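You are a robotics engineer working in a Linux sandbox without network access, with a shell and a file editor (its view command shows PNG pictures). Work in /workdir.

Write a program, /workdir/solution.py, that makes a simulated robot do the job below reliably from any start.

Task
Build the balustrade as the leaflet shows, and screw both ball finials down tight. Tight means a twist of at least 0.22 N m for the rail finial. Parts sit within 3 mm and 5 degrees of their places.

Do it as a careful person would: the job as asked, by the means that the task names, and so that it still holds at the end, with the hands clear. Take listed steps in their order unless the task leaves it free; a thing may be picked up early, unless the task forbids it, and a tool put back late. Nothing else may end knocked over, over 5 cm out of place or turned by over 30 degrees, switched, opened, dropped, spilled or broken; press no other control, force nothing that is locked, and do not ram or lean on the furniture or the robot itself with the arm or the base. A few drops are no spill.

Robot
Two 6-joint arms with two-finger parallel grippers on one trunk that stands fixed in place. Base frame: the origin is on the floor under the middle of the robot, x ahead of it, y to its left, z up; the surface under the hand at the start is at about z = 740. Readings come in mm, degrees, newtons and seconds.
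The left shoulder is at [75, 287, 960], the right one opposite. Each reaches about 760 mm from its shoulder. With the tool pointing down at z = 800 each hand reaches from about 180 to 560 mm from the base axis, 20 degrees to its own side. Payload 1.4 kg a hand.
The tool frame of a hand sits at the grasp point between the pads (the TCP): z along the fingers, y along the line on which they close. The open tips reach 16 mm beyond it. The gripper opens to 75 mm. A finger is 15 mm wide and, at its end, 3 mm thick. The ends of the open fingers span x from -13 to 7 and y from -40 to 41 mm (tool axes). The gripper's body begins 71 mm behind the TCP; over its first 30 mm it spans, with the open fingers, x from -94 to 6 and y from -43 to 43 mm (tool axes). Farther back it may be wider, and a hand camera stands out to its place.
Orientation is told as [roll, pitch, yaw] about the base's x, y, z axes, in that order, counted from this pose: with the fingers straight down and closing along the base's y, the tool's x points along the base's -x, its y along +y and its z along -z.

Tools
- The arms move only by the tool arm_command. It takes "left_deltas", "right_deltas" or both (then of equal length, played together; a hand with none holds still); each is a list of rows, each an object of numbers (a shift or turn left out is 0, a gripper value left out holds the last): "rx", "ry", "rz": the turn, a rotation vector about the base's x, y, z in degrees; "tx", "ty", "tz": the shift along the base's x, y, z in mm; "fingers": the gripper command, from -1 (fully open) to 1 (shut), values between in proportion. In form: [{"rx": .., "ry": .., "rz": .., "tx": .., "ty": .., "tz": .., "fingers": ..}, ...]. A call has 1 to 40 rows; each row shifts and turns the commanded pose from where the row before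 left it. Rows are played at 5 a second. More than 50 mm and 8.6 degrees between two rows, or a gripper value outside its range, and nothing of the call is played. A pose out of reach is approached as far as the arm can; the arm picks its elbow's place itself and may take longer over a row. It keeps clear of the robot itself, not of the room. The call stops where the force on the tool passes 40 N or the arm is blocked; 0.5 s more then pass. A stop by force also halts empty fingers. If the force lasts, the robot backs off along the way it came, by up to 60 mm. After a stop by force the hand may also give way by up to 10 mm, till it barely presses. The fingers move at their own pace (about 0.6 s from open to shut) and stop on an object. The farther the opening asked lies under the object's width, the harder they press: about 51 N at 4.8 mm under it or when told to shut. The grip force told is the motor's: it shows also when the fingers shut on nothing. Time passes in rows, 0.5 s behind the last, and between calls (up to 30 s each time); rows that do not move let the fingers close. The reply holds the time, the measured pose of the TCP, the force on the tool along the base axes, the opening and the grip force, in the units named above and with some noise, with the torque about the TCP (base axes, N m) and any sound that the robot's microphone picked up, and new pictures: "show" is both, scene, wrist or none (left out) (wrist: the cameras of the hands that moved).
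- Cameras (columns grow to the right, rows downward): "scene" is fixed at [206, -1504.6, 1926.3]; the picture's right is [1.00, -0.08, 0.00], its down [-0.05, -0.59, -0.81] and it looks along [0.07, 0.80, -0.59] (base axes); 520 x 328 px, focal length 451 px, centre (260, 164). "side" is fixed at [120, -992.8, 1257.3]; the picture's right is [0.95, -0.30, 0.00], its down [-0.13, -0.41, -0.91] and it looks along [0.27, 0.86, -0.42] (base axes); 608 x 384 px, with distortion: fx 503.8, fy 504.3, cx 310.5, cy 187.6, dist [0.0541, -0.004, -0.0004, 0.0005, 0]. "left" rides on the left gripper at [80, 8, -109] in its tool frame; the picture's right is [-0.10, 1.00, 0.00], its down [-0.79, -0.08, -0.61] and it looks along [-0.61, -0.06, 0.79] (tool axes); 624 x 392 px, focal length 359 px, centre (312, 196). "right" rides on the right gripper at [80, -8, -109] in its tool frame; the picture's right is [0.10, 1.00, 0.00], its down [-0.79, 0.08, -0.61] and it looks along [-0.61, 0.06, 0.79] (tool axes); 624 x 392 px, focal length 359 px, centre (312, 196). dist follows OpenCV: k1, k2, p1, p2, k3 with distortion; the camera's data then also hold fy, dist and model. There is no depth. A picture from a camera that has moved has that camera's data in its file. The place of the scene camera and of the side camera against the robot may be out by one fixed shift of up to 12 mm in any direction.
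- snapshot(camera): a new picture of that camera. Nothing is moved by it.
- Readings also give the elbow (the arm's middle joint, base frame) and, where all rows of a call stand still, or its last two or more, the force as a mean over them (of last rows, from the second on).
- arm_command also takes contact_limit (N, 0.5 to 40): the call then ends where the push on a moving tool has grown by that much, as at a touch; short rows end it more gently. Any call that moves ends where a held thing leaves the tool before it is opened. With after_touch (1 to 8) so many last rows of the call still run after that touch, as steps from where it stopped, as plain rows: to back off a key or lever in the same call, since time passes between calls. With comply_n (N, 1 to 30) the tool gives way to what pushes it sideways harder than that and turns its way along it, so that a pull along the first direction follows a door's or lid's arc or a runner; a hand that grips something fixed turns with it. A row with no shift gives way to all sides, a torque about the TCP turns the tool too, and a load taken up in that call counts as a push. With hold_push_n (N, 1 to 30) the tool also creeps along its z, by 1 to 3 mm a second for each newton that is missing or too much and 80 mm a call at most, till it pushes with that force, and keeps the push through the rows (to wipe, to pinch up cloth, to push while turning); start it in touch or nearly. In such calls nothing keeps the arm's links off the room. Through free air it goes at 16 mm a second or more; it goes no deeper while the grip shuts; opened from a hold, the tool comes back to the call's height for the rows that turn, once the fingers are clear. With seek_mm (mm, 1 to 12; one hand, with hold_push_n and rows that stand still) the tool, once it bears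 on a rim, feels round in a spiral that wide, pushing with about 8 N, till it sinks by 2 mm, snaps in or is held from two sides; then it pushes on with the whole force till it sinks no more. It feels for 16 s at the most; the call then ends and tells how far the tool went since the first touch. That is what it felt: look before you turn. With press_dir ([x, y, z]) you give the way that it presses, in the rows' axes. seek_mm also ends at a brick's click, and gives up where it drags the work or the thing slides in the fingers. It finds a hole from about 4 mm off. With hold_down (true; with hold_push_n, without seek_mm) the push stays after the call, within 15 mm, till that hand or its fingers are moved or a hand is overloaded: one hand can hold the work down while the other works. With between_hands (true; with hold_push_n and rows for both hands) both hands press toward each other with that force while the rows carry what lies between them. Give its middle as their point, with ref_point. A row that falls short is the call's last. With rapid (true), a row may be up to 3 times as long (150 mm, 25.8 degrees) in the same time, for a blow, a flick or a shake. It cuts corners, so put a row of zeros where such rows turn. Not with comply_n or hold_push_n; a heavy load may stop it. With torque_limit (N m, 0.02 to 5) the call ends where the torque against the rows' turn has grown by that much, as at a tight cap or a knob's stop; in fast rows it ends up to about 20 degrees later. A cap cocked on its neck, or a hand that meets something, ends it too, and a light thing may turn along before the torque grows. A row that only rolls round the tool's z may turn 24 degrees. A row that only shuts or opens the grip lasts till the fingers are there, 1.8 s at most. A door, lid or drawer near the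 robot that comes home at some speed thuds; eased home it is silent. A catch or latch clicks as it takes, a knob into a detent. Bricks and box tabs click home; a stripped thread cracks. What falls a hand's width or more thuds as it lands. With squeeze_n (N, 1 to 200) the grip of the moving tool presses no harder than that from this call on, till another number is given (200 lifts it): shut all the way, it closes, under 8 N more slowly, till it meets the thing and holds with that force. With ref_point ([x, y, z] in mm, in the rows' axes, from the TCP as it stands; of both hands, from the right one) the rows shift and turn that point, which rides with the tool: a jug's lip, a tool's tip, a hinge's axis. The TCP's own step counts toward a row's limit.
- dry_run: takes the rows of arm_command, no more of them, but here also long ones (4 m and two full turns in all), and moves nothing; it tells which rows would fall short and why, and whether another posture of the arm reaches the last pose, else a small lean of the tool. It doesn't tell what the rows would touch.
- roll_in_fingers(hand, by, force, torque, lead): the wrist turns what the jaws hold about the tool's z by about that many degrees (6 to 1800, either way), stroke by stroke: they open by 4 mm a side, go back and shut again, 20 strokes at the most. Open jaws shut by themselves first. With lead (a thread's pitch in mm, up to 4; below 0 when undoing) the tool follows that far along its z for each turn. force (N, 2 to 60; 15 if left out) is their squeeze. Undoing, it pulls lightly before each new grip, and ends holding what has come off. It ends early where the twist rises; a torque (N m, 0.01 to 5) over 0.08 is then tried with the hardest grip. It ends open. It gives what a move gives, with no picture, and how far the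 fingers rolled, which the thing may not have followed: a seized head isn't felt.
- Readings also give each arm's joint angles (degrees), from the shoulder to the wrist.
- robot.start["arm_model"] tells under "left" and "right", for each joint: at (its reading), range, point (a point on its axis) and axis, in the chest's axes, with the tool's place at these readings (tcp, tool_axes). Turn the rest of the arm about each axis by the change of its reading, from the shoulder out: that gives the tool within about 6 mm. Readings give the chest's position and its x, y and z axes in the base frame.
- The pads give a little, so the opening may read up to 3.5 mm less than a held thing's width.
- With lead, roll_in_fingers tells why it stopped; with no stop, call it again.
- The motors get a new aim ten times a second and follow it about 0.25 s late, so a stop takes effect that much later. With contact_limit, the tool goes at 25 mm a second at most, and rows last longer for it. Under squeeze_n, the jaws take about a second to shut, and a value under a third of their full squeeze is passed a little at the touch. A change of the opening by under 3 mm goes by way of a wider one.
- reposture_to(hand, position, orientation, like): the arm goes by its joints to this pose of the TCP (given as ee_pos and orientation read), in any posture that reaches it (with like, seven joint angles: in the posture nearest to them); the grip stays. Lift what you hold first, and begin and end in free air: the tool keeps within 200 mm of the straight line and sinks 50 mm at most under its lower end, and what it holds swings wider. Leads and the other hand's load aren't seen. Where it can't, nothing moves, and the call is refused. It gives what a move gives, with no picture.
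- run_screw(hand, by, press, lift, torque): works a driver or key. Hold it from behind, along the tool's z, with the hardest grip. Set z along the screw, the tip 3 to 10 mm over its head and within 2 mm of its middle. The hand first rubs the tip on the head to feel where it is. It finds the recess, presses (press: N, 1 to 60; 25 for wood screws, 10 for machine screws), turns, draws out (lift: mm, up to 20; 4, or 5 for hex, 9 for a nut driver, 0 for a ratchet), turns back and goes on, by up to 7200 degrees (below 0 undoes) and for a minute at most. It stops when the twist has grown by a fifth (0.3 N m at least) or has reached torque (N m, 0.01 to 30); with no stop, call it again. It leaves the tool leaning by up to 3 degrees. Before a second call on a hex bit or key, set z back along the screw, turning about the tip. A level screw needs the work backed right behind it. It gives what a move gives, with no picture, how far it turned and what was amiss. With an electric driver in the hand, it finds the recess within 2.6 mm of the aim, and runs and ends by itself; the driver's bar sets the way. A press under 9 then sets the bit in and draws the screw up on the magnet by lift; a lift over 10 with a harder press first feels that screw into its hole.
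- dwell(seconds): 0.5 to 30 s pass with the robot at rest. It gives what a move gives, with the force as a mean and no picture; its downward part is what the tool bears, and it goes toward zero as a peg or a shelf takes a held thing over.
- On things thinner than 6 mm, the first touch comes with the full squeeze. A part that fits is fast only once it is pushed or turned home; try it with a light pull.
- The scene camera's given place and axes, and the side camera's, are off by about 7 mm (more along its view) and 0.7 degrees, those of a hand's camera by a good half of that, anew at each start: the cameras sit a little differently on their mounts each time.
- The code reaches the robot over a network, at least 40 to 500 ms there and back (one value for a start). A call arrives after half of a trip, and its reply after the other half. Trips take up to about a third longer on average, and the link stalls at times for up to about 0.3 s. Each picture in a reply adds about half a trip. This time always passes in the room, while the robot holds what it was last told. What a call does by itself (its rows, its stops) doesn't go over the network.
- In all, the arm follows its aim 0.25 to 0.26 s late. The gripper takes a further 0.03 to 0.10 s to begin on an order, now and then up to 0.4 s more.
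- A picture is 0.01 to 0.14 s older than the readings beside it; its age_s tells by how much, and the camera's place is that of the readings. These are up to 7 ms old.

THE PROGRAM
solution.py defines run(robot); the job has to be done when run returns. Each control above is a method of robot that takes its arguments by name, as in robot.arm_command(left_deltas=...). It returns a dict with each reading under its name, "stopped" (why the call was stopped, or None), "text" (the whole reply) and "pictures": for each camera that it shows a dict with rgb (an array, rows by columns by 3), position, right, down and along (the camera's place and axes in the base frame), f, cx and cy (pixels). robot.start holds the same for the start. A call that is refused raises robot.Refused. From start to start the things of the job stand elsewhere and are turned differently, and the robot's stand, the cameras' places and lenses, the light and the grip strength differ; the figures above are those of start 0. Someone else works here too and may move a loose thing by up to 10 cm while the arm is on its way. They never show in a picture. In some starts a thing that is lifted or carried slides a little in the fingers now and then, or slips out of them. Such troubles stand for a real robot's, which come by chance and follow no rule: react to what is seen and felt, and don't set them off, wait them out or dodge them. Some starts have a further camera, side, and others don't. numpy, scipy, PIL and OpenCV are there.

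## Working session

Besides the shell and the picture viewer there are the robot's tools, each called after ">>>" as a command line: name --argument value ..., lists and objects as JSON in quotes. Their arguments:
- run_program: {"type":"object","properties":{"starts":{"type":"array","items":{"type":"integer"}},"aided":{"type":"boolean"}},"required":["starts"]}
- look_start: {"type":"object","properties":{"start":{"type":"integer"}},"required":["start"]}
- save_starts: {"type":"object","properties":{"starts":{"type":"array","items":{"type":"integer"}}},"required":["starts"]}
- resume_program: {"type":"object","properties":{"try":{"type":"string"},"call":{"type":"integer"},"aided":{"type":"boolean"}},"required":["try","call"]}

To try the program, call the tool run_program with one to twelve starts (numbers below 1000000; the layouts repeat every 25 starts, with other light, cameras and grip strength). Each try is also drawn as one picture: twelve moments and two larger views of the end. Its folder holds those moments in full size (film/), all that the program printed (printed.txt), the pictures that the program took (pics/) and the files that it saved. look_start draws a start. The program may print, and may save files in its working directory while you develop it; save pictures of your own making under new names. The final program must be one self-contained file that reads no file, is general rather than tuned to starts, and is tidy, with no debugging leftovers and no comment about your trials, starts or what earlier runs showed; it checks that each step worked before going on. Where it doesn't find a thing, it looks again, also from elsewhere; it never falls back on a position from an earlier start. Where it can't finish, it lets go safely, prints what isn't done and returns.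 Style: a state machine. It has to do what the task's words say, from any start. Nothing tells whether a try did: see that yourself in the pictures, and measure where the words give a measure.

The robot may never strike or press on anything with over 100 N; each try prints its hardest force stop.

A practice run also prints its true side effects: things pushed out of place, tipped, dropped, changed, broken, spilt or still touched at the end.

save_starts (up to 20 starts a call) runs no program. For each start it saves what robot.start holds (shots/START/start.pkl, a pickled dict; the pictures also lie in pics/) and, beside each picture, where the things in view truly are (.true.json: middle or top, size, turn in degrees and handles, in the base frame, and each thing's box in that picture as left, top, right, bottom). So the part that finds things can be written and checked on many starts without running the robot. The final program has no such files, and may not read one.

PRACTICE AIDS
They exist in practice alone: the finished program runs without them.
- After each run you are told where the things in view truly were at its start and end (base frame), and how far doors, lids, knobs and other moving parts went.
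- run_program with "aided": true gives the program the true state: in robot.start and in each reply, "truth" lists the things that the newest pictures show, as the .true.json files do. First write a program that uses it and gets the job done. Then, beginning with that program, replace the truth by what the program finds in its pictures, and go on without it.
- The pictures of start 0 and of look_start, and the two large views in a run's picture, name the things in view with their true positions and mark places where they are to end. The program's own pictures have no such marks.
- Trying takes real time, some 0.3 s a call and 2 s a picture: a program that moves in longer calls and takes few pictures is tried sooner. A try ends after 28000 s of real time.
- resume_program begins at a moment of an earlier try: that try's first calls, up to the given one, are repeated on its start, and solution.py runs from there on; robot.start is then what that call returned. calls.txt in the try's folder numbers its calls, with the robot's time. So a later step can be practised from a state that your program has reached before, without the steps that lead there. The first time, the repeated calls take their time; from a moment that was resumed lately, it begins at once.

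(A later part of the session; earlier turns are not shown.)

```bash
cd /workdir && cat src/62_floor.py src/65_scene.py
```

```text
# ---------------------------------------------------------------- the furniture

@dataclass(frozen=True)
class Piece:
    """A surface as seen from above: its level, and what each of SURFACES, seen through that level, says of it."""
    level: float
    votes: tuple
    half: tuple = ()
    count: int = 0


PIECES = {"table": Piece(TABLE_Z, (-0.1, 1, -1, -1, -1, -1, -1)),
          "board": Piece(BOARD_Z, (-0.02, -2, 1, -0.5, 0, -0.2, 0), (148.5, 114), 2),
          "rest": Piece(BOARD_Z, (-0.02, -2, -1, 1, 0, -0.2, 0), (25, 120), 1),
          "holder": Piece(779.0, (-0.02, -2, -2, -1, 1, -0.2, 0), (18, 85), 1),
          "leaflet": Piece(760.0, (-0.02, -2, -2, -1, 0, 1, 0), (20, 210), 1)}     # the strip behind its lower edge


class Floor:
    """The bench from above: for each surface, how well the pictures agree that it lies in each cell."""

    CELL, SHEET = 4.0, 540
    GRID = np.dstack(np.meshgrid(np.arange(-160, 1000, CELL), np.arange(-900, 900, CELL))).astype(np.float32)

    def __init__(self):
        self.tallies = {surface: np.zeros((2,) + self.GRID.shape[:2], np.float32) for surface in PIECES}
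        self.searched = np.zeros(self.GRID.shape[:2], bool)     # seen to be bare since a part went missing

    def absorb(self, view):
        place, axes = view.camera()
        x, y = np.moveaxis(self.GRID - place[:2].astype(np.float32), -1, 0)
        nearness = 200 ** 2 / (x * x + y * y + float(place[2] - BOARD_Z) ** 2 + 150 ** 2)
        nearness *= x * float(axes[0, 2]) + y * float(axes[1, 2]) + float((BOARD_Z - place[2]) * axes[2, 2]) > 40

        def from_above(picture, level):
            warp = view.lens(4) @ axes.T @ np.c_[self.CELL * EX, self.CELL * EY, np.r_[self.GRID[0, 0], level] - place]
            return cv2.warpPerspective(picture, warp, x.shape[::-1], flags=cv2.WARP_INVERSE_MAP | cv2.INTER_LINEAR)

        for surface, piece in PIECES.items():
            votes = nearness * from_above(view.surfaces @ np.float32(piece.votes), piece.level)
            self.tallies[surface] = self.tallies[surface] / (1 + 0.4 * np.abs(votes)) + [votes, np.abs(votes)]
        self.searched |= (from_above(view.bareness(), BOARD_Z - 5) > 0.7) & (nearness > 0.12)

    def evidence(self, surface):
        return self.tallies[surface][0] / (self.tallies[surface][1] + 0.03)

    def fit(self, surface):
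        """The poses (x, y, yaw) at which such pieces best fill their places, with bare bench before and beside them."""
        piece, evidence, poses = PIECES[surface], self.evidence(surface), []
        size = np.round(2 * np.array(piece.half) / self.CELL).astype(int)
        middle = np.array(evidence.shape[::-1]) / 2

        def best_at(yaw):
            axes = about(2, yaw)[:2, :2]
            warp = np.c_[axes, middle - axes @ np.full(2, self.SHEET / 2)]
            sheet = cv2.warpAffine(evidence, warp, (self.SHEET,) * 2, flags=cv2.WARP_INVERSE_MAP | cv2.INTER_LINEAR)
            inner = cv2.boxFilter(sheet, -1, size, anchor=(0, 0), normalize=False)
            outer = cv2.boxFilter(sheet, -1, size + [4, 8], anchor=(4, 4), normalize=False)
            shown = cv2.boxFilter(np.maximum(sheet, 0), -1, size, anchor=(0, 0)) > 0.04
            _, score, _, corner = cv2.minMaxLoc(np.where(shown, 2 * inner - outer, -np.inf))
            return score, *(self.GRID[0, 0] + self.CELL * (warp @ np.r_[corner + (size - 1) / 2, 1])), yaw

        for _ in range(piece.count):
            best = max(map(best_at, np.arange(-60, 120, 4.0)))
            for step in (2, 1, 0.5):
                best = max(best, best_at(best[3] - step), best_at(best[3] + step))
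            if best[0] > -size.prod():
                poses.append(np.array(best[1:]))
                evidence[(np.abs((self.GRID - best[1:3]) @ about(2, best[3])[:2, :2]) < piece.half).all(-1)] = -1
        return poses

    def bare_spots(self):
        """Points of the table and the boards with bare surface all around."""
        spots = []
        for surface in ("table", "board"):
            bare = cv2.erode((self.evidence(surface) > 0.5).astype(np.uint8), np.ones((15, 15)))[::5, ::5] > 0
            spots.append(np.c_[self.GRID[::5, ::5][bare], np.full(bare.sum(), PIECES[surface].level)])
        return np.vstack(spots)

    def hiding_places(self):
        """Points on or beside the known bench where a part could still lie unseen."""
        bench = np.maximum(self.evidence("table"), self.evidence("board")) > 0.5
        near = cv2.blur(bench.astype(np.float32), (61, 61)) > 0.2
        unseen = cv2.erode((near & ~self.searched).astype(np.uint8), np.ones((3, 3)))[::2, ::2] > 0
        return np.c_[self.GRID[::2, ::2][unseen], np.full(unseen.sum(), BOARD_Z + 10)]

    def give_up_around(self, point):
        self.searched |= norm(self.GRID - point[:2]) < 90


def furniture(surface, pose):
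    """The solids of a piece at a pose, with some allowance for the pose's error."""
    axes, foot = about(2, pose[2]), np.r_[pose[:2], TABLE_Z]
    boxes = {"board": [([0, 0, 7.5], (151, 116.5, 7.5), 0)],
             "rest": [([0, 0, 6], (28, 135, 6.5), 0)] + [([0, y, 11], (28, 28, 11), 0) for y in (-90, 90)],
             "holder": [([0, 0, 27], (20, 88, 12), 0)],
             "leaflet": [([42, 0, 132], (156, 218, 8), 61.5), ([130, 0, 65], (85, 218, 65), 0)]}[surface]
    return [Solid(foot + axes @ centre, half, 0, axes @ about(1, -slope)) for centre, half, slope in boxes]


# ---------------------------------------------------------------- what is known of the bench

TABLE = Solid(np.array([400.0, 0, TABLE_Z - 50]), (1400, 1400, 50))
SHOULDERS = np.array([[60.0, 300], [60, -300]])


def reach_to(points):
    """Distance over the bench from each of the two shoulders."""
    return norm(np.asarray(points)[..., None, :2] - SHOULDERS)


def squared_up(axis):
    """An axis that is as good as upright, made upright."""
    return UP * np.sign(axis[2]) if abs(axis[2]) > 0.99 else axis


class Scene:
    """Reads the chart's marks as the base and the parts, and keeps track of the furniture and the filled seats."""

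    def __init__(self, arms):
        self.arms, self.eye, self.floor, self.chart = arms, Eye(), Floor(), Chart(arms)
        self.seats, self.furniture = leaflet_seats(), {}

    def sightings(self, view):
        return self.eye.read(view, view.camera()[1][2], self.chart.expected(view))

    def absorb(self, view):
        self.chart.absorb(view, self.sightings(view))
        self.floor.absorb(view)
        return view

    def calibrate(self, views):
        """Takes in the first pictures: roughly in several orders, then once more from the most consistent outcome."""
        shots, charts = [(view, self.sightings(view)) for view in views], []
        for _ in range(3):
            charts.append(Chart(self.arms))
            for i in RANDOM.permutation(len(shots)):
                charts[-1].absorb(*shots[i])
        self.chart = min(charts, key=lambda chart: chart.started)
        self.chart.start_over()
        for view in views:
            self.absorb(view)

    def fit_furniture(self):
        self.furniture = {surface: [solid for pose in self.floor.fit(surface) for solid in furniture(surface, pose)]
                          for surface, piece in PIECES.items() if piece.count}

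    def fresh(self, marks):
        """Whether the last picture showed any of these marks."""
        return any(mark.seen == self.chart.pictures for mark in marks)

    @property
    def base(self):
        return next((Base(self.chart.value(mark)) for mark in self.chart.of("base")), None)

    def on_axis(self, point, xs=(-POST_X, -HOLE_X, 0, HOLE_X, POST_X)):
        """Whether a point lies over the base, on the line of a post or a rod."""
        base = self.base
        return bool(base) and point[2] > TABLE_Z + BEAM_TOP and any(norm((point - base.point(x, 0))[:2]) < 10 for x in xs)

    def base_marks(self):
        """The base and all that sits on it."""
        return self.chart.of("base") + [mark for mark in self.chart.of(*SPANS) if self.on_axis(self.chart.value(mark))]

    def loosen_base(self, amount):
        """Allows for the base having slid, with all that sits on it."""
        self.chart.loosen(self.base_marks(), amount * FLAT, amount / 2 * UP, self.base.point(0, 0))

    def move_base(self, pose):
        """Takes the base to stand at a new pose; what sits on it will be seen anew."""
        mark, *riders = self.base_marks()
        self.chart.drop(*riders)
        self.chart.state[self.chart.slot(mark)] = pose

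    def on_line(self, seat, height):
        """A seat's part with its middle at this height; the line follows a rod that leans in its hole."""
        part = replace(self.base.seated(seat), centre=self.base.point(seat.x, height))
        rod = self.occupant(replace(seat, kind="rod")) if seat.top == ROD_TOP else None
        if rod:
            lean = self.chart.value(rod.marks[0]) - self.base.point(seat.x, 0)
            part.centre += lean * FLAT * min(1.0, (height - BEAM_TOP) / (seat.entry - BEAM_TOP))
        return part

    def open_seats(self, kind=None):
        return [seat for seat in self.seats if not seat.filled and kind in (None, seat.kind)]

    def occupant(self, seat):
        """The best-seen part of the seat's kind on the seat's line, at whatever height."""
        return next((part for part in self.parts(seat.kind) if part.tilt < 20 and self.on_axis(part.centre, [seat.x])), None)

    def parts(self, kind):
        """The parts of a kind outside the hands, the most trusted first."""
        value, parts = self.chart.value, []
        marks = self.chart.of({"rod": "tip", "rail": "eye"}.get(kind, kind))
        while marks:
            mark = marks.pop(0)
            if kind in ROUND_KINDS:
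                axis = UP * np.sign(mark.axis()[2]) if mark.levelled else squared_up(mark.axis())
                axis = -axis if SHAPES[kind].reversible and axis[2] < 0 else axis
                parts.append(Part(kind, value(mark), turn_onto(axis), (mark,)))
                continue
            length, inward = (SHAPES["rod"].height, -mark.axis()) if kind == "rod" else (2 * POST_X, mark.axis())
            mate = next((other for other in marks if abs(norm(value(other) - value(mark)) - length) < 10
                         and angle_between(value(other) - value(mark), inward) < 30), None)
            if mate:
                marks.remove(mate)
                ends = sorted((mark, mate), key=lambda end: -value(end)[2])
                along, middle = unit(value(ends[1]) - value(ends[0])), (value(mark) + value(mate)) / 2
                if kind == "rod":
                    parts.append(Part(kind, middle, turn_onto(-along), tuple(ends)))
                else:
                    axes = about(2, heading(along)) @ about(1, angle_between(along, UP) - 90)
                    parts.append(Part(kind, middle - SHAPES[kind].height / 2 * axes[:, 2], axes, tuple(ends)))
            elif kind == "rod":
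                axis = UP if value(mark)[2] > TABLE_Z + 168 else -inward
                parts.append(Part(kind, value(mark) - length / 2 * axis, turn_onto(axis), (mark,)))
        return parts

    def loose(self, kind):
        """The parts of a kind that still wait for a seat; one that hangs over its seat is among them."""
        seats = self.open_seats(kind)
        parts = [part for part in self.parts(kind) if max(mark.credit for mark in part.marks) > 0.45 and (
            not self.on_axis(part.centre) or self.on_axis(part.centre, [seat.x for seat in seats if seat.step == self.step]))]
        return parts[:len(seats) - sum(bool(arm.held) and arm.held.kind == kind for arm in self.arms)]

    @property
    def step(self):
        return min((seat.step for seat in self.open_seats()), default=None)

    def next_seat(self):
        """The next in the leaflet's order; within a step, the farthest comes first."""
        return min(self.open_seats(), key=lambda seat: (seat.step, -round(self.base.point(seat.x, 0)[0] / 50)))

    def missing(self):
        """The kinds of which not every part is accounted for."""
        held = [arm.held.kind for arm in self.arms if arm.held]
        return [kind for kind in SHAPES if len(self.loose(kind)) + held.count(kind) < len(self.open_seats(kind))]

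    def floors(self):
        """What parts rest on."""
        return ([TABLE] + sum((self.furniture.get(surface, []) for surface in ("board", "rest", "holder")), [])
                + (self.base.footing() if self.base else []))

    def fixtures(self):
        base = self.base
        return self.furniture.get("leaflet", []) + (
            base.posts() + [base.seated(seat).solid() for seat in self.seats if seat.filled] if base else [])

    def things(self, without=()):
        """What stands in the way, but for the part with these marks."""
        return self.fixtures() + [part.solid() for kind in SHAPES for part in self.loose(kind)
                                  if not set(part.marks) & set(without)]

    def solids(self, without=()):
        return self.floors() + self.things(without)

    def refreshed(self, part):
        """The part where its marks now are, turned no more than they demand."""
        if any(mark not in self.chart.marks for mark in part.marks):
            raise Trouble(f"the {part.kind} is no longer where it was")
        new = np.array([self.chart.value(mark) for mark in part.marks])
        old = np.array([min((point for _, point, _ in part.landmarks()), key=lambda point: norm(point - place)) for place in new])
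        correction = turn_onto(new[1] - new[0], old[1] - old[0]) if len(new) == 2 else np.eye(3)
        return replace(part, centre=new.mean(0) + correction @ (part.centre - old.mean(0)), axes=correction @ part.axes)

    def marked(self, part, carrier, sigma, credit):
        """The part with new marks in place of its old ones."""
        self.chart.drop(*part.marks)
        marks, buried = [], part.kind == "rod" and not carrier and part.tilt < 20
        for kind, point, axis in part.landmarks()[:1 if buried else 2]:
            marks.append(self.chart.add(Mark(kind, carrier, credit), point, sigma))
            marks[-1].vote(axis, 1.0, 0.3)
        return replace(part, marks=tuple(marks))

    def take_up(self, arm, part):
        """Notes that a part is now in the hand, where the pads have centred and squared it."""
        place, axes = arm.pose()
        held = axes.T @ part.axes
        held = replace(part, centre=(part.centre - place) @ axes * [1, 0, 1], axes=turn_onto(EY, held[:, 1]) @ held)
        arm.held = self.marked(held, arm, 0.3, 1.0)
        self.allow_sliding(arm, 1.0)

    def allow_sliding(self, arm, amount):
        self.chart.loosen(arm.held.marks, amount * np.array([0.7, 0.1, 0.7]), [0.3, amount, 0.3], 5 * UP)

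    def let_go(self, arm, lands=None):
        """Notes that the hand is empty, and where its part should have come to rest."""
        self.chart.drop(*arm.held.marks)
        arm.held, arm.weight = None, 0.0
        return lands and self.marked(replace(lands, marks=()), None, 2.0, 0.5)
```

```bash
cd /workdir && cat src/70_planner.py src/72_towing.py
```

```text
# ---------------------------------------------------------------- choosing grips and stances

PAD_SPOTS = ((-2, 1, 0.0), (0.5, 6.5, 0.3), (3, 11, 0.8))   # where on the pads a part may be held (x, z), and the cost
LIFT = 45.0                                                 # the hand comes and goes straight down and up by this much
RELAY_COST = 3.0


@dataclass
class Grips:
    """Ways to hold a kind of part: its middle and its axes in tool axes, and what each way costs."""
    centres: np.ndarray
    axes: np.ndarray
    costs: np.ndarray

    @staticmethod
    def all_for(kind):
        shape = SHAPES[kind]
        leans = np.arange(-85, 86, 5) if shape.reversible or kind == "rail" else np.arange(-175, 181, 5)
        ways = [(tool_axes(0, lean).T, hold, pad) for lean in leans for hold in shape.holds
                for pad in PAD_SPOTS[:3 if shape.height < 40 or abs(lean) > 30 else 1]]
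        return Grips(np.array([[x, 0, z] - hold * axes[:, 2] for axes, hold, (x, z, _) in ways]),
                     np.array([axes for axes, _, _ in ways]), np.array([pad[2] for _, _, pad in ways]))

    @staticmethod
    def only(held):
        return Grips(held.centre[None], held.axes[None], np.zeros(1))


def hand_pose(part, held):
    """Where the tool is when the part that it holds in this way is at this pose."""
    axes = part.axes @ held.axes.T
    return part.centre - axes @ held.centre, axes


def opening(kind):
    return 2 * SHAPES[kind].radius + 15


@dataclass
class Stances:
    """For each arm and grip, the best way to hold a part at one pose."""
    part: Part
    costs: np.ndarray
    turns: np.ndarray       # of the part about its bore, or end over end
    drops: np.ndarray       # how far over the pose the hand has to let go


@dataclass
class Move:
    """Which arm takes a part and how, and where it sets it down unless it goes to its seat."""
    arm: Arm
    part: Part
    grip: Part
    rise: float
    rest: Part = None


class Planner:
    def __init__(self, scene):
        self.scene, self.arms = scene, scene.arms

    @staticmethod
    def strain(arm, places, axes, gap, floors, things):
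        """How awkward each pose of the tool is; infinite where it cannot be taken."""
        joints, costs = arm.build.solve(places, axes), np.full(len(places), np.inf)
        room = joint_room(joints)
        ok = np.flatnonzero(room > 4)
        balls = arm.build.balls(joints[ok], gap)
        balls[:, 2 * len(FINGER_BALLS):, 3] += 3
        clear = np.minimum(clearance(balls, floors, 14) + 1.8, clearance(balls, things + ROBOT_BODY, 15))
        stretch = np.maximum(-35 - joints[ok, 2], 0) / 15
        shunned = sum(3 * np.exp(-np.sum(((joints[ok] - posture) / 12) ** 2, 1)) for posture in arm.shunned)
        costs[ok] = np.where(clear > 3, 6 / np.maximum(clear, 3) + 5 / room[ok] + stretch + shunned, np.inf)
        return costs

    def stances(self, part, grips, things, rise=LIFT, drops=(0,), wanted=True, step=12, sweep=1):
        """Tries the hand all round the part; it must be able to turn back by `sweep` steps from there."""
        turns = about(2, np.arange(0, 360, 180 if part.kind == "rail" else step))
        if part.shape.reversible:
            turns = np.concatenate([turns, turns @ about(0, 180)])
        axes = (part.axes @ turns)[:, None] @ inverse(grips.axes)
        places, floors = part.centre - apply(axes, grips.centres), self.scene.floors()
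        costs, heights = np.full((2, 2) + axes.shape[:2], np.inf)
        for arm, cost, height, live in zip(self.arms, costs, heights, np.broadcast_to(wanted, (2, len(grips.costs)))):
            live = live & (axes[..., 2, 2] < -0.25) & (norm(part.centre[:2] - arm.build.root[:2]) < 740)
            above = np.full(live.shape, np.inf)
            above[live] = self.strain(arm, places[live] + rise * UP, axes[live], opening(part.kind), floors, things)
            for drop in drops:
                live = np.isfinite(above) & np.isinf(cost)
                below = self.strain(arm, places[live] + drop * UP, axes[live], opening(part.kind), floors, things)
                cost[live], height[live] = np.maximum(above[live], below) + drop / 40, drop
        costs = np.max([np.roll(costs, shift, 1) for shift in range(sweep)], 0)
        best = costs.argmin(1)
        return Stances(part, costs.min(1), turns[best], np.take_along_axis(heights, best[:, None], 1)[:, 0])

    def rise_from(self, part):
        """How far a part has to go up to be free."""
        if not self.scene.on_axis(part.centre):
            return LIFT
        seat = min(self.scene.open_seats(part.kind), key=lambda seat: norm(self.scene.base.point(seat.x, seat.z) - part.centre))
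        return max(LIFT, TABLE_Z + seat.hover - part.centre[2])

    def picking(self, part, grips):
        return self.stances(part, grips, self.scene.things(part.marks) + [part.solid()], self.rise_from(part))

    def fitting(self, seat, grips, wanted=True):
        part = self.scene.base.seated(seat)
        drops = [drop for drop in (0, 6, 15, 30, 45, 60, 75) if drop == 0 or seat.z + drop < seat.entry - 14]
        if seat.kind in ("rod", "rail", "finial"):
            drops = drops[:1]
        occupant = self.scene.occupant(seat)
        things = self.scene.things(occupant.marks if occupant else ()) + [part.solid()]
        return self.stances(part, grips, things, seat.hover - seat.z, drops, wanted, sweep=7 if seat.kind == "finial" else 1)

    def rests(self, kind, lying, without):
        """Poses, spread over the bare bench, in which a part could be set down."""
        things, shape = self.scene.things(without), SHAPES[kind]
        spots = self.scene.floor.bare_spots()
        spots = spots[(reach_to(spots).min(1) < 560) & (reach_to(spots).min(1) > 230)]
        around = np.c_[spots + 30 * UP, np.full(len(spots), 25)][:, None]
        room = clearance(around, things + self.scene.base.footing() + ROBOT_BODY, 90)
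        ranks, chosen = room - 0.25 * np.maximum(reach_to(spots).max(1) - 480, 0), []
        ranks[room < 20] = -np.inf
        while len(chosen) < (5 if lying else 14) and np.isfinite(ranks).any():
            chosen.append(spots[ranks.argmax()])
            ranks[norm(spots - chosen[-1]) < (130 if lying else 75)] = -np.inf
        if not lying:
            return [Part(kind, spot + shape.height / 2 * UP, np.eye(3)) for spot in chosen]
        height, tip = (shape.height / 2, 0) if kind == "rail" else (shape.radius, 90)
        parts = [Part(kind, spot + height * UP, about(2, yaw) @ about(1, tip)) for spot in chosen
                 for yaw in np.arange(0, 180 if shape.reversible or kind == "rail" else 360, 45)]
        return [part for part in parts if clearance(part.balls(), things) > 12
                and clearance(part.balls() + [0, 0, 4, 0], self.scene.floors()) > 0]

    def resting(self, part, grips, lying, wanted=True, drops=(0,)):
        things = self.scene.things(part.marks)
        return [self.stances(rest, grips, things + [rest.solid()], drops=drops, wanted=wanted, step=20)
                for rest in self.rests(part.kind, lying, part.marks)]

    @staticmethod
    def cheapest(start, ends, grips):
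        """The least cost from a start to one of the ends, given with their onward costs: cost, end, arm and grip."""
        if not ends:
            return np.inf, None, 0, 0
        totals = np.array([start.costs + end.costs + grips.costs + onward for end, onward in ends])
        end, arm, grip = np.unravel_index(totals.argmin(), totals.shape)
        return totals.min(), ends[end][0], arm, grip

    def move(self, start, grips, arm, grip, rest):
        return Move(self.arms[arm], start.part.turned(start.turns[arm, grip]),
                    Part(start.part.kind, grips.centres[grip], grips.axes[grip]), self.rise_from(start.part), rest)

    def route(self, part, seat):
        """The next move on a part's best way to its seat, by way of rests where one grip cannot do it."""
        grips, long = Grips.all_for(part.kind), part.kind in ("rod", "rail")
        start = self.picking(part, grips)
        ready = long or part.tilt < 1
        if ready:
            cost, _, *how = self.cheapest(start, [(self.fitting(seat, grips, np.isfinite(start.costs)), 0)], grips)
            if cost < 8:
                return self.move(start, grips, *how, None)
        if np.isfinite(start.costs).any():
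            finish, relays = self.fitting(seat, grips), []
            rests = self.resting(part, grips, long)
            for round_ in range(2 if long else 3):
                rests, onward = (rests, relays + [(finish, 0)]) if round_ < 2 else (self.resting(part, grips, True), relays)
                relays = relays + [(rest, self.cheapest(rest, onward, grips)[0] + RELAY_COST) for rest in rests]
                cost, end, *how = self.cheapest(start, relays + [(finish, 0)] * int(ready), grips)
                if np.isfinite(cost):
                    return self.move(start, grips, *how, None if end is finish else end.part)
        return self.clearing(part)

    def clearing(self, part):
        """A move that takes a neighbour away from a part which the hand cannot get at."""
        others = [other for kind in ROUND_KINDS for other in self.scene.loose(kind) if other.marks != part.marks]
        for other in sorted(others, key=lambda other: part.solid().distance(other.centre)):
            if part.solid().distance(other.centre) < 150:
                with suppress(Trouble):
                    return self.removal(other, [part.solid()])
        raise Trouble(f"there is no way to take the {part.kind} to its seat")

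    def removal(self, part, avoided):
        grips = Grips.all_for(part.kind)
        start = self.picking(part, grips)
        ends = [(rest, 2.0 * lying) for lying in {False, bool(part.tilt > 50)}
                for rest in self.resting(part, grips, lying, np.isfinite(start.costs))
                if clearance(rest.part.balls(), avoided, 200) > 150]
        cost, end, *how = self.cheapest(start, ends, grips)
        if np.isinf(cost):
            raise Trouble(f"the {part.kind} cannot be moved aside")
        return self.move(start, grips, *how, end.part)

    def with_held(self, arm):
        """The grip that an arm has, as the only one to be tried."""
        return Grips.only(arm.held), np.array([[each is arm] for each in self.arms])

    def way_in(self, arm, seat):
        """How to turn the held part for its seat, and how far over the seat to let go; None if it cannot be done."""
        stances, index = self.fitting(seat, *self.with_held(arm)), (self.arms.index(arm), 0)
        return (stances.turns[index], stances.drops[index]) if np.isfinite(stances.costs[index]) else None

    def way_down(self, arm, rest):
        """The pose for setting the held part down, at this rest or else at the best one, and how far over it to let go."""
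        (grips, wanted), index = self.with_held(arm), (self.arms.index(arm), 0)
        drops = (0, 3, 6, 12)
        choices = [lambda: [self.stances(rest, grips, self.scene.things(), drops=drops, wanted=wanted)] if rest else [],
                   lambda: self.resting(arm.held, grips, False, wanted, drops) if arm.held.kind in ROUND_KINDS else [],
                   lambda: self.resting(arm.held, grips, True, wanted, drops)]
        for choice in choices:
            best = min(choice(), key=lambda stances: stances.costs[index], default=None)
            if best and np.isfinite(best.costs[index]):
                return best.part.turned(best.turns[index]), best.drops[index]
        raise Trouble(f"there is no place to set the {arm.held.kind} down")

    def part_for(self, seat):
        """The part that lies best for a seat, with the other seats of its kind in mind."""
        base, seats, parts = self.scene.base, self.scene.open_seats(seat.kind), self.scene.loose(seat.kind)
        far = [np.maximum(reach_to(points), 420) ** 2 for points in ([part.centre for part in parts],
                                                                     [base.point(each.x, 0) for each in seats])]
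        hanging = [[self.scene.on_axis(part.centre, [each.x]) for each in seats] for part in parts]
        pairs = linear_sum_assignment((far[0][:, None] + far[1]).min(2) * np.logical_not(hanging))
        return next((parts[i] for i, j in zip(*pairs) if seats[j] is seat), parts[0])

    def orbit(self, ball, gap):
        """The arm, lean and longest run of azimuths with which a hand can be turned round a ball."""
        floors, things, best = self.scene.floors(), self.scene.things(), (0, None, 0, ())
        for arm in self.arms:
            azimuths = heading(ball - arm.build.root) + np.arange(100, -101, -4)
            for lean in range(0, 61, 5):
                axes = tool_axes(azimuths, lean)
                costs = np.max([self.strain(arm, ball + rise * UP - axes @ [-2, 0, 3], axes, gap, floors, things)
                                for rise in (0, LIFT)], 0)
                edges = np.flatnonzero(np.diff(np.r_[0, costs < 2.3, 0])).reshape(-1, 2)
                for first, last in edges:
                    merit = last - first - lean / 5 - 5 * costs[first:last].mean()
                    if last - first > 8 and (merit > best[0] or not best[1]):
                        best = merit, arm, lean, azimuths[first:last]
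        if not best[1]:
            raise Trouble("no hand can be turned round the finial")
        return best[1:]


# ---------------------------------------------------------------- bringing the base within reach

POST_REACH = 590.0      # farthest from a shoulder at which a finial is set on and turned with ease
TOW_HEIGHT, TOW_REACH = 112.0, 700.0


def posts_of(poses):
    along = unit_at(poses[..., 2])
    return poses[..., None, :2] + along[..., None, :] * [[-POST_X], [POST_X]]


def towed(poses, ends, pulls):
    """Where bases come to stand when one post is pulled along a line and the other trails behind."""
    ahead = poses[..., 2] + 90 * (1 - ends)
    lag = np.radians((ahead - heading(pulls) + 180) % 360 - 180)
    after = np.degrees(2 * np.arctan(np.tan(lag / 2) * np.exp(-norm(pulls) / (2 * POST_X))) - lag)
    middles = poses[..., :2] + pulls + POST_X * (unit_at(ahead) - unit_at(ahead + after))
    return np.concatenate([middles, (poses[..., 2] + after)[..., None]], -1)


def ground_map(solids, points, margin=0.0):
    """Which points of the table the solids stand on."""
    balls = np.concatenate([points, np.broadcast_to([TABLE_Z + 12, 4], points.shape)], -1)[..., None, :]
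    return np.float32(np.minimum(*(clearance(balls + [0, 0, z, 0], solids, 20) for z in (-4, 16))) < margin - 4)


class Overlap:
    """For any pose of the base: how many cells of the floor it shares with these solids, and with a margin round them."""

    def __init__(self, solids, margin):
        taken, patch = ground_map(solids, Floor.GRID, margin), Floor.CELL * (np.mgrid[-44:45, -44:45].T)
        self.cells = np.array([cv2.convertScaleAbs(cv2.filter2D(taken, -1, ground_map(Base(np.array([0, 0, yaw])).footing(), patch)))
                               for yaw in range(0, 180, 3)])

    def __call__(self, poses):
        x, y, yaw = np.moveaxis(np.round((poses - [*Floor.GRID[0, 0], 0]) / [Floor.CELL, Floor.CELL, 3]).astype(int), -1, 0)
        return self.cells[yaw % 60, y, np.minimum(x, self.cells.shape[2] - 1)].astype(float)


class Towing:
    """Plans how to slide the base over the table, by its posts, to where all of it can be worked on."""

    def __init__(self, scene):
        self.scene, self.arms = scene, scene.arms

    def awkwardness(self, poses, spare=0.0):
        """By how many mm, roughly, bases at these poses are out of comfortable reach."""
        beyond = np.maximum(reach_to(posts_of(poses)).min(-1) - POST_REACH + spare, 0).sum(-1)
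        near, railed = np.flatnonzero(beyond < 50), np.zeros(len(poses))
        axes = tool_axes(poses[near, 2, None, None] + [[0], [180]], [10, 25, 40])
        middles = np.c_[poses[near, :2], np.full(len(near), TABLE_Z + STUD_TOP + 28)][:, None, None]
        for shift in (0, spare):
            joints = np.array([arm.build.solve(middles + shift * EX, axes) for arm in self.arms])
            railed[near] += ((joint_room(joints) > 6 + shift / 4) & (joints[..., 2] > -50)).any((0, 2, 3))
        return beyond + 10 * (railed < 2) + (railed < 1) * (50 + np.maximum(reach_to(poses).min(-1) - 480, 0) / 2)

    def openings(self, parts):
        """First pulls (post -1 or 1, and shift) of the best series of pulls, found by a wide beam search."""
        scene = self.scene
        fixed = Overlap(sum(scene.furniture.values(), []) + [part.solid() for kind in ("rod", "rail") for part in scene.loose(kind)], 10)
        movable = Overlap([part.solid() for part in parts], 12)
        ends, angles, lengths = (grid.ravel() for grid in np.meshgrid([-1, 1], np.arange(0, 360, 15), [30, 55, 90, 130, 180]))
        pulls = lengths[:, None] * unit_at(angles)
        poses, spent, firsts, outcomes = scene.base.pose[None], np.zeros(1), None, np.full(len(pulls), np.inf)
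        staying = self.awkwardness(poses, 15)[0] / 4
        for _ in range(7):
            old, way = (grid.ravel() for grid in np.mgrid[:len(poses), :len(pulls)])
            post = posts_of(poses)[old, (ends[way] + 1) // 2]
            reaches = np.array([reach_to(post), reach_to(post + pulls[way])])
            keep = ((reaches.max(0) < TOW_REACH) & (reaches.min(0) > 340)).any(1)
            old, way, stretch = old[keep], way[keep], np.maximum(reaches.max(0).min(1)[keep] - 640, 0)
            path = towed(poses[old, None], ends[way, None], pulls[way, None] * np.linspace(0.25, 1, 4)[:, None])
            grazing = np.maximum(fixed(path).max(1) - fixed(poses)[old], 0)
            spent = (spent[old] + 1 + lengths[way] / 200 + stretch / 60 + (grazing / 6) ** 2
                     + (movable(path).max(1) > movable(poses)[old] * (firsts is not None)))
            order = np.flatnonzero((spent < min(outcomes.min(), staying)) & (fixed(path).max(1) < 20 + fixed(scene.base.pose)))
            order = order[np.argsort(spent[order])]
            order = order[np.unique(np.round(path[order, -1] / [12, 16, 5]) @ [1, 1e3, 1e6], return_index=True)[1]]
            if not len(order):
                break
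            poses, spent, firsts = path[order, -1], spent[order], (way if firsts is None else firsts[old])[order]
            left = self.awkwardness(poses, 15)
            np.minimum.at(outcomes, firsts, spent + left / 4)
            order = np.argsort(spent + left / 100)[:900]
            poses, spent, firsts = poses[order], spent[order], firsts[order]
        return [(ends[way], pulls[way]) for way in np.argsort(outcomes)[:20] if outcomes[way] < staying]

    def next_pull(self):
        """The hold and the pull to go on with, and the parts that are in their way; no pull if none would help."""
        parts = [part for kind in ROUND_KINDS for part in self.scene.loose(kind)]
        for end, pull in self.openings(parts):
            path = towed(self.scene.base.pose, end, pull * np.linspace(0.1, 1, 10)[:, None])
            swept = [solid for pose in path for solid in Base(pose).footing()]
            with suppress(NoWay):
                return (*self.hold_for(end, pull), end, pull), [part for part in parts if clearance(part.balls(), swept) < 10]
        return None, []

    def hold_for(self, end, pull):
        """The arm and the tool's axes with which a post can be held all along a pull."""
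        scene, best = self.scene, (np.inf, None, None)
        shares, floors, things = np.linspace(0, 1.1, 5), scene.floors(), scene.things()
        start, loose = scene.base.point(end * POST_X, TOW_HEIGHT), things[len(scene.fixtures()):] + scene.furniture["leaflet"]
        for arm in self.arms:
            azimuths, leans = np.meshgrid(heading(start + np.r_[pull, 0] / 2 - arm.build.root) + np.arange(-60, 61, 10), [50, 55, 60, 65, 70])
            axes = tool_axes(azimuths.ravel(), leans.ravel())
            stops = [(start + 110 * UP, things)] + [
                (start + share * np.r_[pull, 0], loose + Base(towed(scene.base.pose, end, share * pull)).posts()) for share in shares]
            costs = np.max([Planner.strain(arm, np.tile(place, (len(axes), 1)), axes, 50, floors, solids) for place, solids in stops], 0)
            best = min(best, (costs.min(), arm, axes[costs.argmin()]), key=lambda entry: entry[0])
        if not best[1]:
            raise NoWay("no hand can hold the base's post")
        return best[1:]
```

```bash
cd /workdir && cat src/75_lookout.py src/78_hands.py
```

```text
# ---------------------------------------------------------------- looking round

PARKED = np.array([70.0, -10, -10, -20, 0, 0])
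SURVEY = np.array([[40.0, -10, 15, -10, 5, 0], [25, 0, 20, -25, -40, 105], [-10, 10, 5, -20, -30, 85], [0, 0, 5, -15, 5, 10],
                   [-65, 0, 20, -15, 40, -95], [-30, -5, 25, -35, 45, -100], [-10, 25, -25, -15, 0, -105],
                   [20, 20, -15, -10, 20, -105], [20, 30, -20, -10, 40, -80]])
# The space that things on the bench may fill, as long as nothing is known of them.
UNSEEN = [Solid(np.array([400.0, 0, 850]), (700, 1200, 105)), Solid(np.array([820.0, 0, 900]), (400, 1200, 110))]
PICTURE_SPOTS = ((-0.4, -0.22), (0, -0.28), (0.4, -0.22))     # clear of the fingers


def mirrored(joints, arm):
    return joints * np.where([1, 0, 0, 0, 1, 1], arm.build.side, 1)


class Lookout:
    """Takes the hand cameras to where they see what is asked."""

    def __init__(self, scene):
        self.scene, self.arms = scene, scene.arms

    def look(self, arm):
        return self.scene.absorb(arm.picture())

    def park(self, arm, solids=None):
        goal = mirrored(PARKED, arm)
        if np.abs(arm.goal - goal).max() > 1:
            arm.travel(goal, solids or self.scene.solids())

    def engage(self, arm):
        """Gets the other arm out of this one's way, unless it holds a part."""
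        if not arm.other.held:
            self.park(arm.other)
        return arm

    def survey(self):
        views = []
        for arm in self.arms:
            self.park(arm, UNSEEN)
        for arm in self.arms:
            for joints in mirrored(SURVEY, arm):
                with suppress(Trouble):
                    arm.travel(joints, UNSEEN, 15, gap=0, rest=1)
                    views.append(arm.picture())
            self.park(arm, UNSEEN)
        self.scene.calibrate(views)
        self.scene.fit_furniture()

    def inspect(self, point, slope=65, distances=(170, 230), across=0 * UP):
        """A picture of a point by a free hand, from about this slope and, if that can be, across this direction."""
        solids = self.scene.solids() + ([] if self.scene.base else UNSEEN)
        active = [np.abs(arm.goal - mirrored(PARKED, arm)).max() > 1 for arm in self.arms]
        for index in np.argsort(reach_to(point) - 120 * np.array(active) + RANDOM.normal(0, 25, 2)):
            arm = self.arms[index]
            if arm.held:
                continue
            self.engage(arm)
            for farther in (1, 1.6):
                joints, eyes = arm.viewpoints(point, farther * np.array(distances), PICTURE_SPOTS, solids)
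                if len(joints):
                    costs = (np.abs(joints - arm.goal).max(1) / 70 + self.hindrance(arm, point, eyes, slope, across)
                             + RANDOM.exponential(0.4, len(joints)))
                    for best in np.argsort(costs)[:3]:
                        with suppress(NoWay):
                            arm.travel(joints[best], solids, gap=0, rest=1)
                            return self.look(arm)
        raise NoWay("no camera can be brought to look there")

    def hindrance(self, arm, point, eyes, slope, across):
        sights = unit(eyes - point)
        lines = np.linspace(point + 45 * sights, eyes, 16, axis=1)
        lines = np.concatenate([lines, np.full(lines.shape[:2] + (1,), 4.0)], -1)
        hidden = np.minimum(clearance(lines, self.scene.things() + ROBOT_BODY), arm.room_from_other(lines)) < 2
        return (4 * hidden + np.abs(90 - angle_between(sights, UP) - slope) / 15
                + 2.5 * (unit(sights * FLAT) @ unit(across * FLAT)) ** 2 + norm(eyes - point) / 150)

    def search(self, hint):
        """Looks at the place nearest to the hint where a part could lie unseen; False if there is none left."""
        places = self.scene.floor.hiding_places()
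        places = places[reach_to(places).min(1) < 720]
        known = self.scene.things() + ROBOT_BODY + (self.scene.base.footing() if self.scene.base else [])
        places = places[clearance(np.c_[places, np.zeros(len(places))][:, None], known, 30) > 22]
        if not len(places):
            return False
        place = places[norm((places - hint) * FLAT).argmin()]
        with suppress(NoWay):
            self.inspect(place, 70, (260, 330))
        self.scene.floor.give_up_around(place)
        return True


# ---------------------------------------------------------------- handling parts

FULL_SQUEEZE, LIGHT_SQUEEZE = 200, 15
THREAD_PITCH, THREAD_LENGTH = 1.25, 10.0
TIGHT_ENOUGH = 0.32     # N m over the arm's own friction


def width_fits(kind, gap):
    return 0.7 * 2 * SHAPES[kind].radius - 3 < gap < 2 * SHAPES[kind].radius + 3


class Hands:
    """The skills; each raises Trouble where what it sees or feels is not as it should be."""

    def __init__(self, scene, planner, lookout):
        self.scene, self.planner, self.lookout = scene, planner, lookout

    def come_over(self, arm, place, axes, **options):
        self.lookout.engage(arm).travel(arm.build.solve(place, axes), self.scene.solids(), rest=1, **options)

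    def pick(self, move):
        arm, scene, kind = move.arm, self.scene, move.part.kind
        place, axes = hand_pose(move.part, move.grip)
        self.come_over(arm, place + move.rise * UP, axes, gap=opening(kind), squeeze_n=FULL_SQUEEZE)
        view = self.lookout.look(arm)
        part = scene.refreshed(move.part)
        if view.bare_at(part.centre):
            raise Trouble(f"the {kind} is gone")
        if norm(part.centre - move.part.centre) > 6:
            raise Trouble(f"the {kind} has been moved")
        place, axes = hand_pose(part, move.grip)
        arm.slide(place + 20 * UP)
        if norm(arm.settle(place, axes, 20 * UP)) > 4:
            raise Trouble(f"the fingers do not get round the {kind}")
        if not width_fits(kind, arm.grip(SHUT)):
            raise Trouble(f"the fingers have not closed on the {kind}")
        scene.take_up(arm, part)
        arm.weight = part.shape.weight
        arm.slide(place + move.rise * UP, step=10, rest=1)

    def study_load(self, arm, helped, spots=()):
        """Finds how the part sits in the fingers, with the other hand's camera if need be. True if it was seen."""
        scene, marks = self.scene, arm.held.marks[arm.held.kind == "rod":]
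        before = scene.chart.pictures
        for sliding in (1, 8):
            scene.allow_sliding(arm, sliding)
            sight = self.lookout.look(arm).camera()[1][:, 2]
            if helped or not scene.fresh(marks):
                for spot in spots or [scene.chart.place(mark) for mark in marks]:
                    with suppress(NoWay):
                        self.lookout.inspect(spot, 45 if arm.held.kind == "rail" else 28, across=sight)
            if min(mark.seen for mark in marks) > before:
                break
        self.lookout.engage(arm)
        if not width_fits(arm.held.kind, arm.gap):
            raise Trouble(f"the {arm.held.kind} has left the fingers")
        arm.held = scene.refreshed(arm.held)

    def release(self, arm, lands, height):
        """Lets go without strain in the arm, and rises until the part, were it still held, would be at this height."""
        rise = height - (arm.pose()[0] + arm.pose()[1] @ arm.held.centre)[2]
        part = self.scene.let_go(arm, lands)
        arm.relax(fingers=fingers_for(opening(part.kind)), rest=3)
        arm.slide(arm.aimed_pose()[0] + rise * UP, step=15)
        return part

    def set_down(self, arm, rest):
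        rest, drop = self.planner.way_down(arm, rest)
        place, axes = hand_pose(rest, arm.held)
        self.come_over(arm, place + LIFT * UP, axes)
        self.study_load(arm, False)
        place, axes = hand_pose(rest, arm.held)
        arm.settle(place + (drop + 8) * UP, axes, 20 * UP, 2.0, tries=2)
        arm.slide(place + (drop or -1.5) * UP, step=3, rest=1)
        self.release(arm, rest, rest.centre[2] + LIFT)

    def fit(self, arm, seat, turned, drop, helped):
        """Puts the held part in its seat, letting go `drop` over it. False if the way in has to be planned anew."""
        scene = self.scene

        def pose(height):
            return hand_pose(scene.on_line(seat, height).turned(turned), arm.held)

        planned, before = pose(seat.hover), scene.chart.pictures
        self.come_over(arm, *planned)
        scene.loosen_base(0.5)
        ends = (-POST_X, POST_X) if seat.kind == "rail" else (seat.x,)
        self.study_load(arm, helped or seat.kind in ("rod", "rail"), [scene.base.point(x, seat.top + 20) for x in ends])
        if max(mark.seen for mark in scene.base_marks()) <= before:
            self.look_at_base(25)
        place, axes = pose(seat.hover)
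        if norm(place - planned[0]) > 6 or norm(turn_vector(axes @ planned[1].T)) > 4:
            return False
        arm.settle(*pose(seat.entry + 4), 15 * UP, 0.8, tries=5)
        if seat.kind == "finial":
            self.start_thread(arm, *pose(seat.entry - 5))
        elif not self.lower(arm, pose, seat.entry - 10, seat.z + (drop or -1.5)):
            arm.relax()
            arm.slide(*pose(seat.hover), step=10)
            scene.loosen_base(1.5)
            raise Trouble(f"the {seat.kind} does not go in")
        self.release(arm, scene.on_line(seat, seat.z + THREAD_LENGTH * (seat.kind == "finial")), TABLE_Z + seat.hover)
        scene.loosen_base(1.0)
        return True

    def look_at_base(self, doubt):
        """Finds the base again, wherever near its old place it now stands."""
        self.scene.loosen_base(doubt)
        for _ in range(4):
            self.lookout.inspect(self.scene.base.point(0, 110), 45, (300, 360), self.scene.base.axes[:, 0])
            if self.scene.fresh(self.scene.chart.of("base")):
                return
        raise Trouble("the base is not to be seen")

    def lower(self, arm, pose, first, last):
        """Goes down by stages, working the part loose where it catches. False if it stays caught."""
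        for stage, height in enumerate(np.linspace(first, last, 2 + int((first - last) / 25))):
            place, axes = pose(height)
            arm.slide(place, axes, step=8 if stage else 3.5, push=-0.5 * UP, rest=1)
            for radius in (2, 3.5, 5, None):
                if arm.pose()[0][2] < place[2] + 4:
                    break
                if radius is None:
                    return False
                self.wiggle(arm, place, axes, radius)
        return True

    @staticmethod
    def wiggle(arm, place, axes, radius):
        angles = np.arange(0, 450, 30)
        swell = np.minimum(1, np.minimum(angles + 30, angles[-1] - angles) / 60)[:, None]
        twists = about(2, 0.3 * radius * swell[:, 0] * np.sin(np.radians(2 * angles)))
        arm.follow(arm.build.solve(place + radius * swell * about(2, angles)[:, :, 0], twists @ axes), push=-0.8 * radius * UP, rest=1)

    @staticmethod
    def start_thread(arm, place, axes):
        arm.slide(place, axes, step=3, rest=1)
        centre, twists = place + axes @ arm.held.centre, about(2, -np.arange(4, 73, 4))
        arm.follow(arm.build.solve(centre + twists @ (place - centre), twists @ axes), rest=1)

    def tighten(self, seat, finial):
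        """Turns a finial down stroke by stroke, until the lightly closed fingers slip on it."""
        ball, gap = finial.centre * UP + self.scene.base.point(seat.x, 0) * FLAT + finial.shape.holds[0] * UP, opening("finial")
        lowest = TABLE_Z + seat.z + finial.shape.holds[0]
        arm, lean, azimuths = self.planner.orbit(ball, gap)
        axes = tool_axes(azimuths, lean)
        places = -axes @ [-2, 0, 3]
        self.come_over(arm, ball + places[0] + LIFT * UP, axes[0], gap=gap, squeeze_n=LIGHT_SQUEEZE)
        arm.settle(ball + places[0], axes[0], 20 * UP)
        idle = arm.follow(arm.build.solve(ball + places, axes)[1:], rest=2)[arm.name + "_moment"][2]
        turned, firm = 0.0, 0
        while firm < 2 and turned < 1.6 * 360 * THREAD_LENGTH / THREAD_PITCH:
            arm.follow(arm.build.solve(ball + places, axes)[-2::-2])
            arm.settle(ball + places[0], axes[0], 6 * UP, 1.5, tries=2)
            if not width_fits("finial", arm.grip(SHUT)):
                raise Trouble("the fingers have not closed on the finial")
            twist = arm.follow(arm.build.solve(ball + places, axes)[1:], rest=2)[arm.name + "_moment"][2] - idle
            firm = firm + 1 if twist > TIGHT_ENOUGH else 0
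            arm.relax(fingers=fingers_for(gap), rest=3)
            turned += azimuths[0] - azimuths[-1]
            ball[2] = max(lowest, ball[2] - THREAD_PITCH * (azimuths[0] - azimuths[-1]) / 360)
        arm.slide(arm.aimed_pose()[0] + LIFT * UP)
        self.scene.marked(self.scene.on_line(seat, seat.z), None, 4.0, 0.5)
        self.scene.chart.drop(*finial.marks)
        return firm >= 2

    def tow(self, arm, axes, end, pull):
        """Pulls the base by a post, held so lightly that it can turn in the fingers."""
        scene = self.scene
        start = scene.base.point(end * POST_X, TOW_HEIGHT)
        self.come_over(arm, start + 110 * UP, axes, gap=50, squeeze_n=LIGHT_SQUEEZE)
        arm.slide(start + 20 * UP)
        arm.settle(start, axes, 20 * UP, 1.5, tries=3)
        if not 17 < arm.grip(SHUT) < 27:
            raise Trouble("the fingers have not closed on the post")
        goal = start + np.r_[pull, 0]
        try:
            arm.slide(goal, step=6, rest=1)
            arm.slide(goal + np.clip((goal - arm.pose()[0]) * FLAT, -30, 30), step=6, rest=1)
            arm.relax(rest=1)
        finally:
            scene.move_base(towed(scene.base.pose, end, (arm.pose()[0] - start)[:2]))
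        arm.open_to(50)
        arm.slide(arm.aimed_pose()[0] + 110 * UP)
        self.look_at_base(8)

    def withdraw(self, arm):
        """Opens an empty hand, and rises until hand and load are clear."""
        if not arm.held:
            arm.relax(fingers=fingers_for(arm.gap + 12), rest=3)
        place, axes = arm.aimed_pose()
        path = arm.build.solve(place + np.outer(np.arange(0, 200, 10), UP), axes)
        path = path[np.minimum.accumulate(joint_room(path)) > 0]
        clear = np.flatnonzero(arm.room(path, self.scene.solids()) > 20) if len(path) else ()
        if len(path):
            arm.follow(path[:clear[0] + 1 if len(clear) else None])
```

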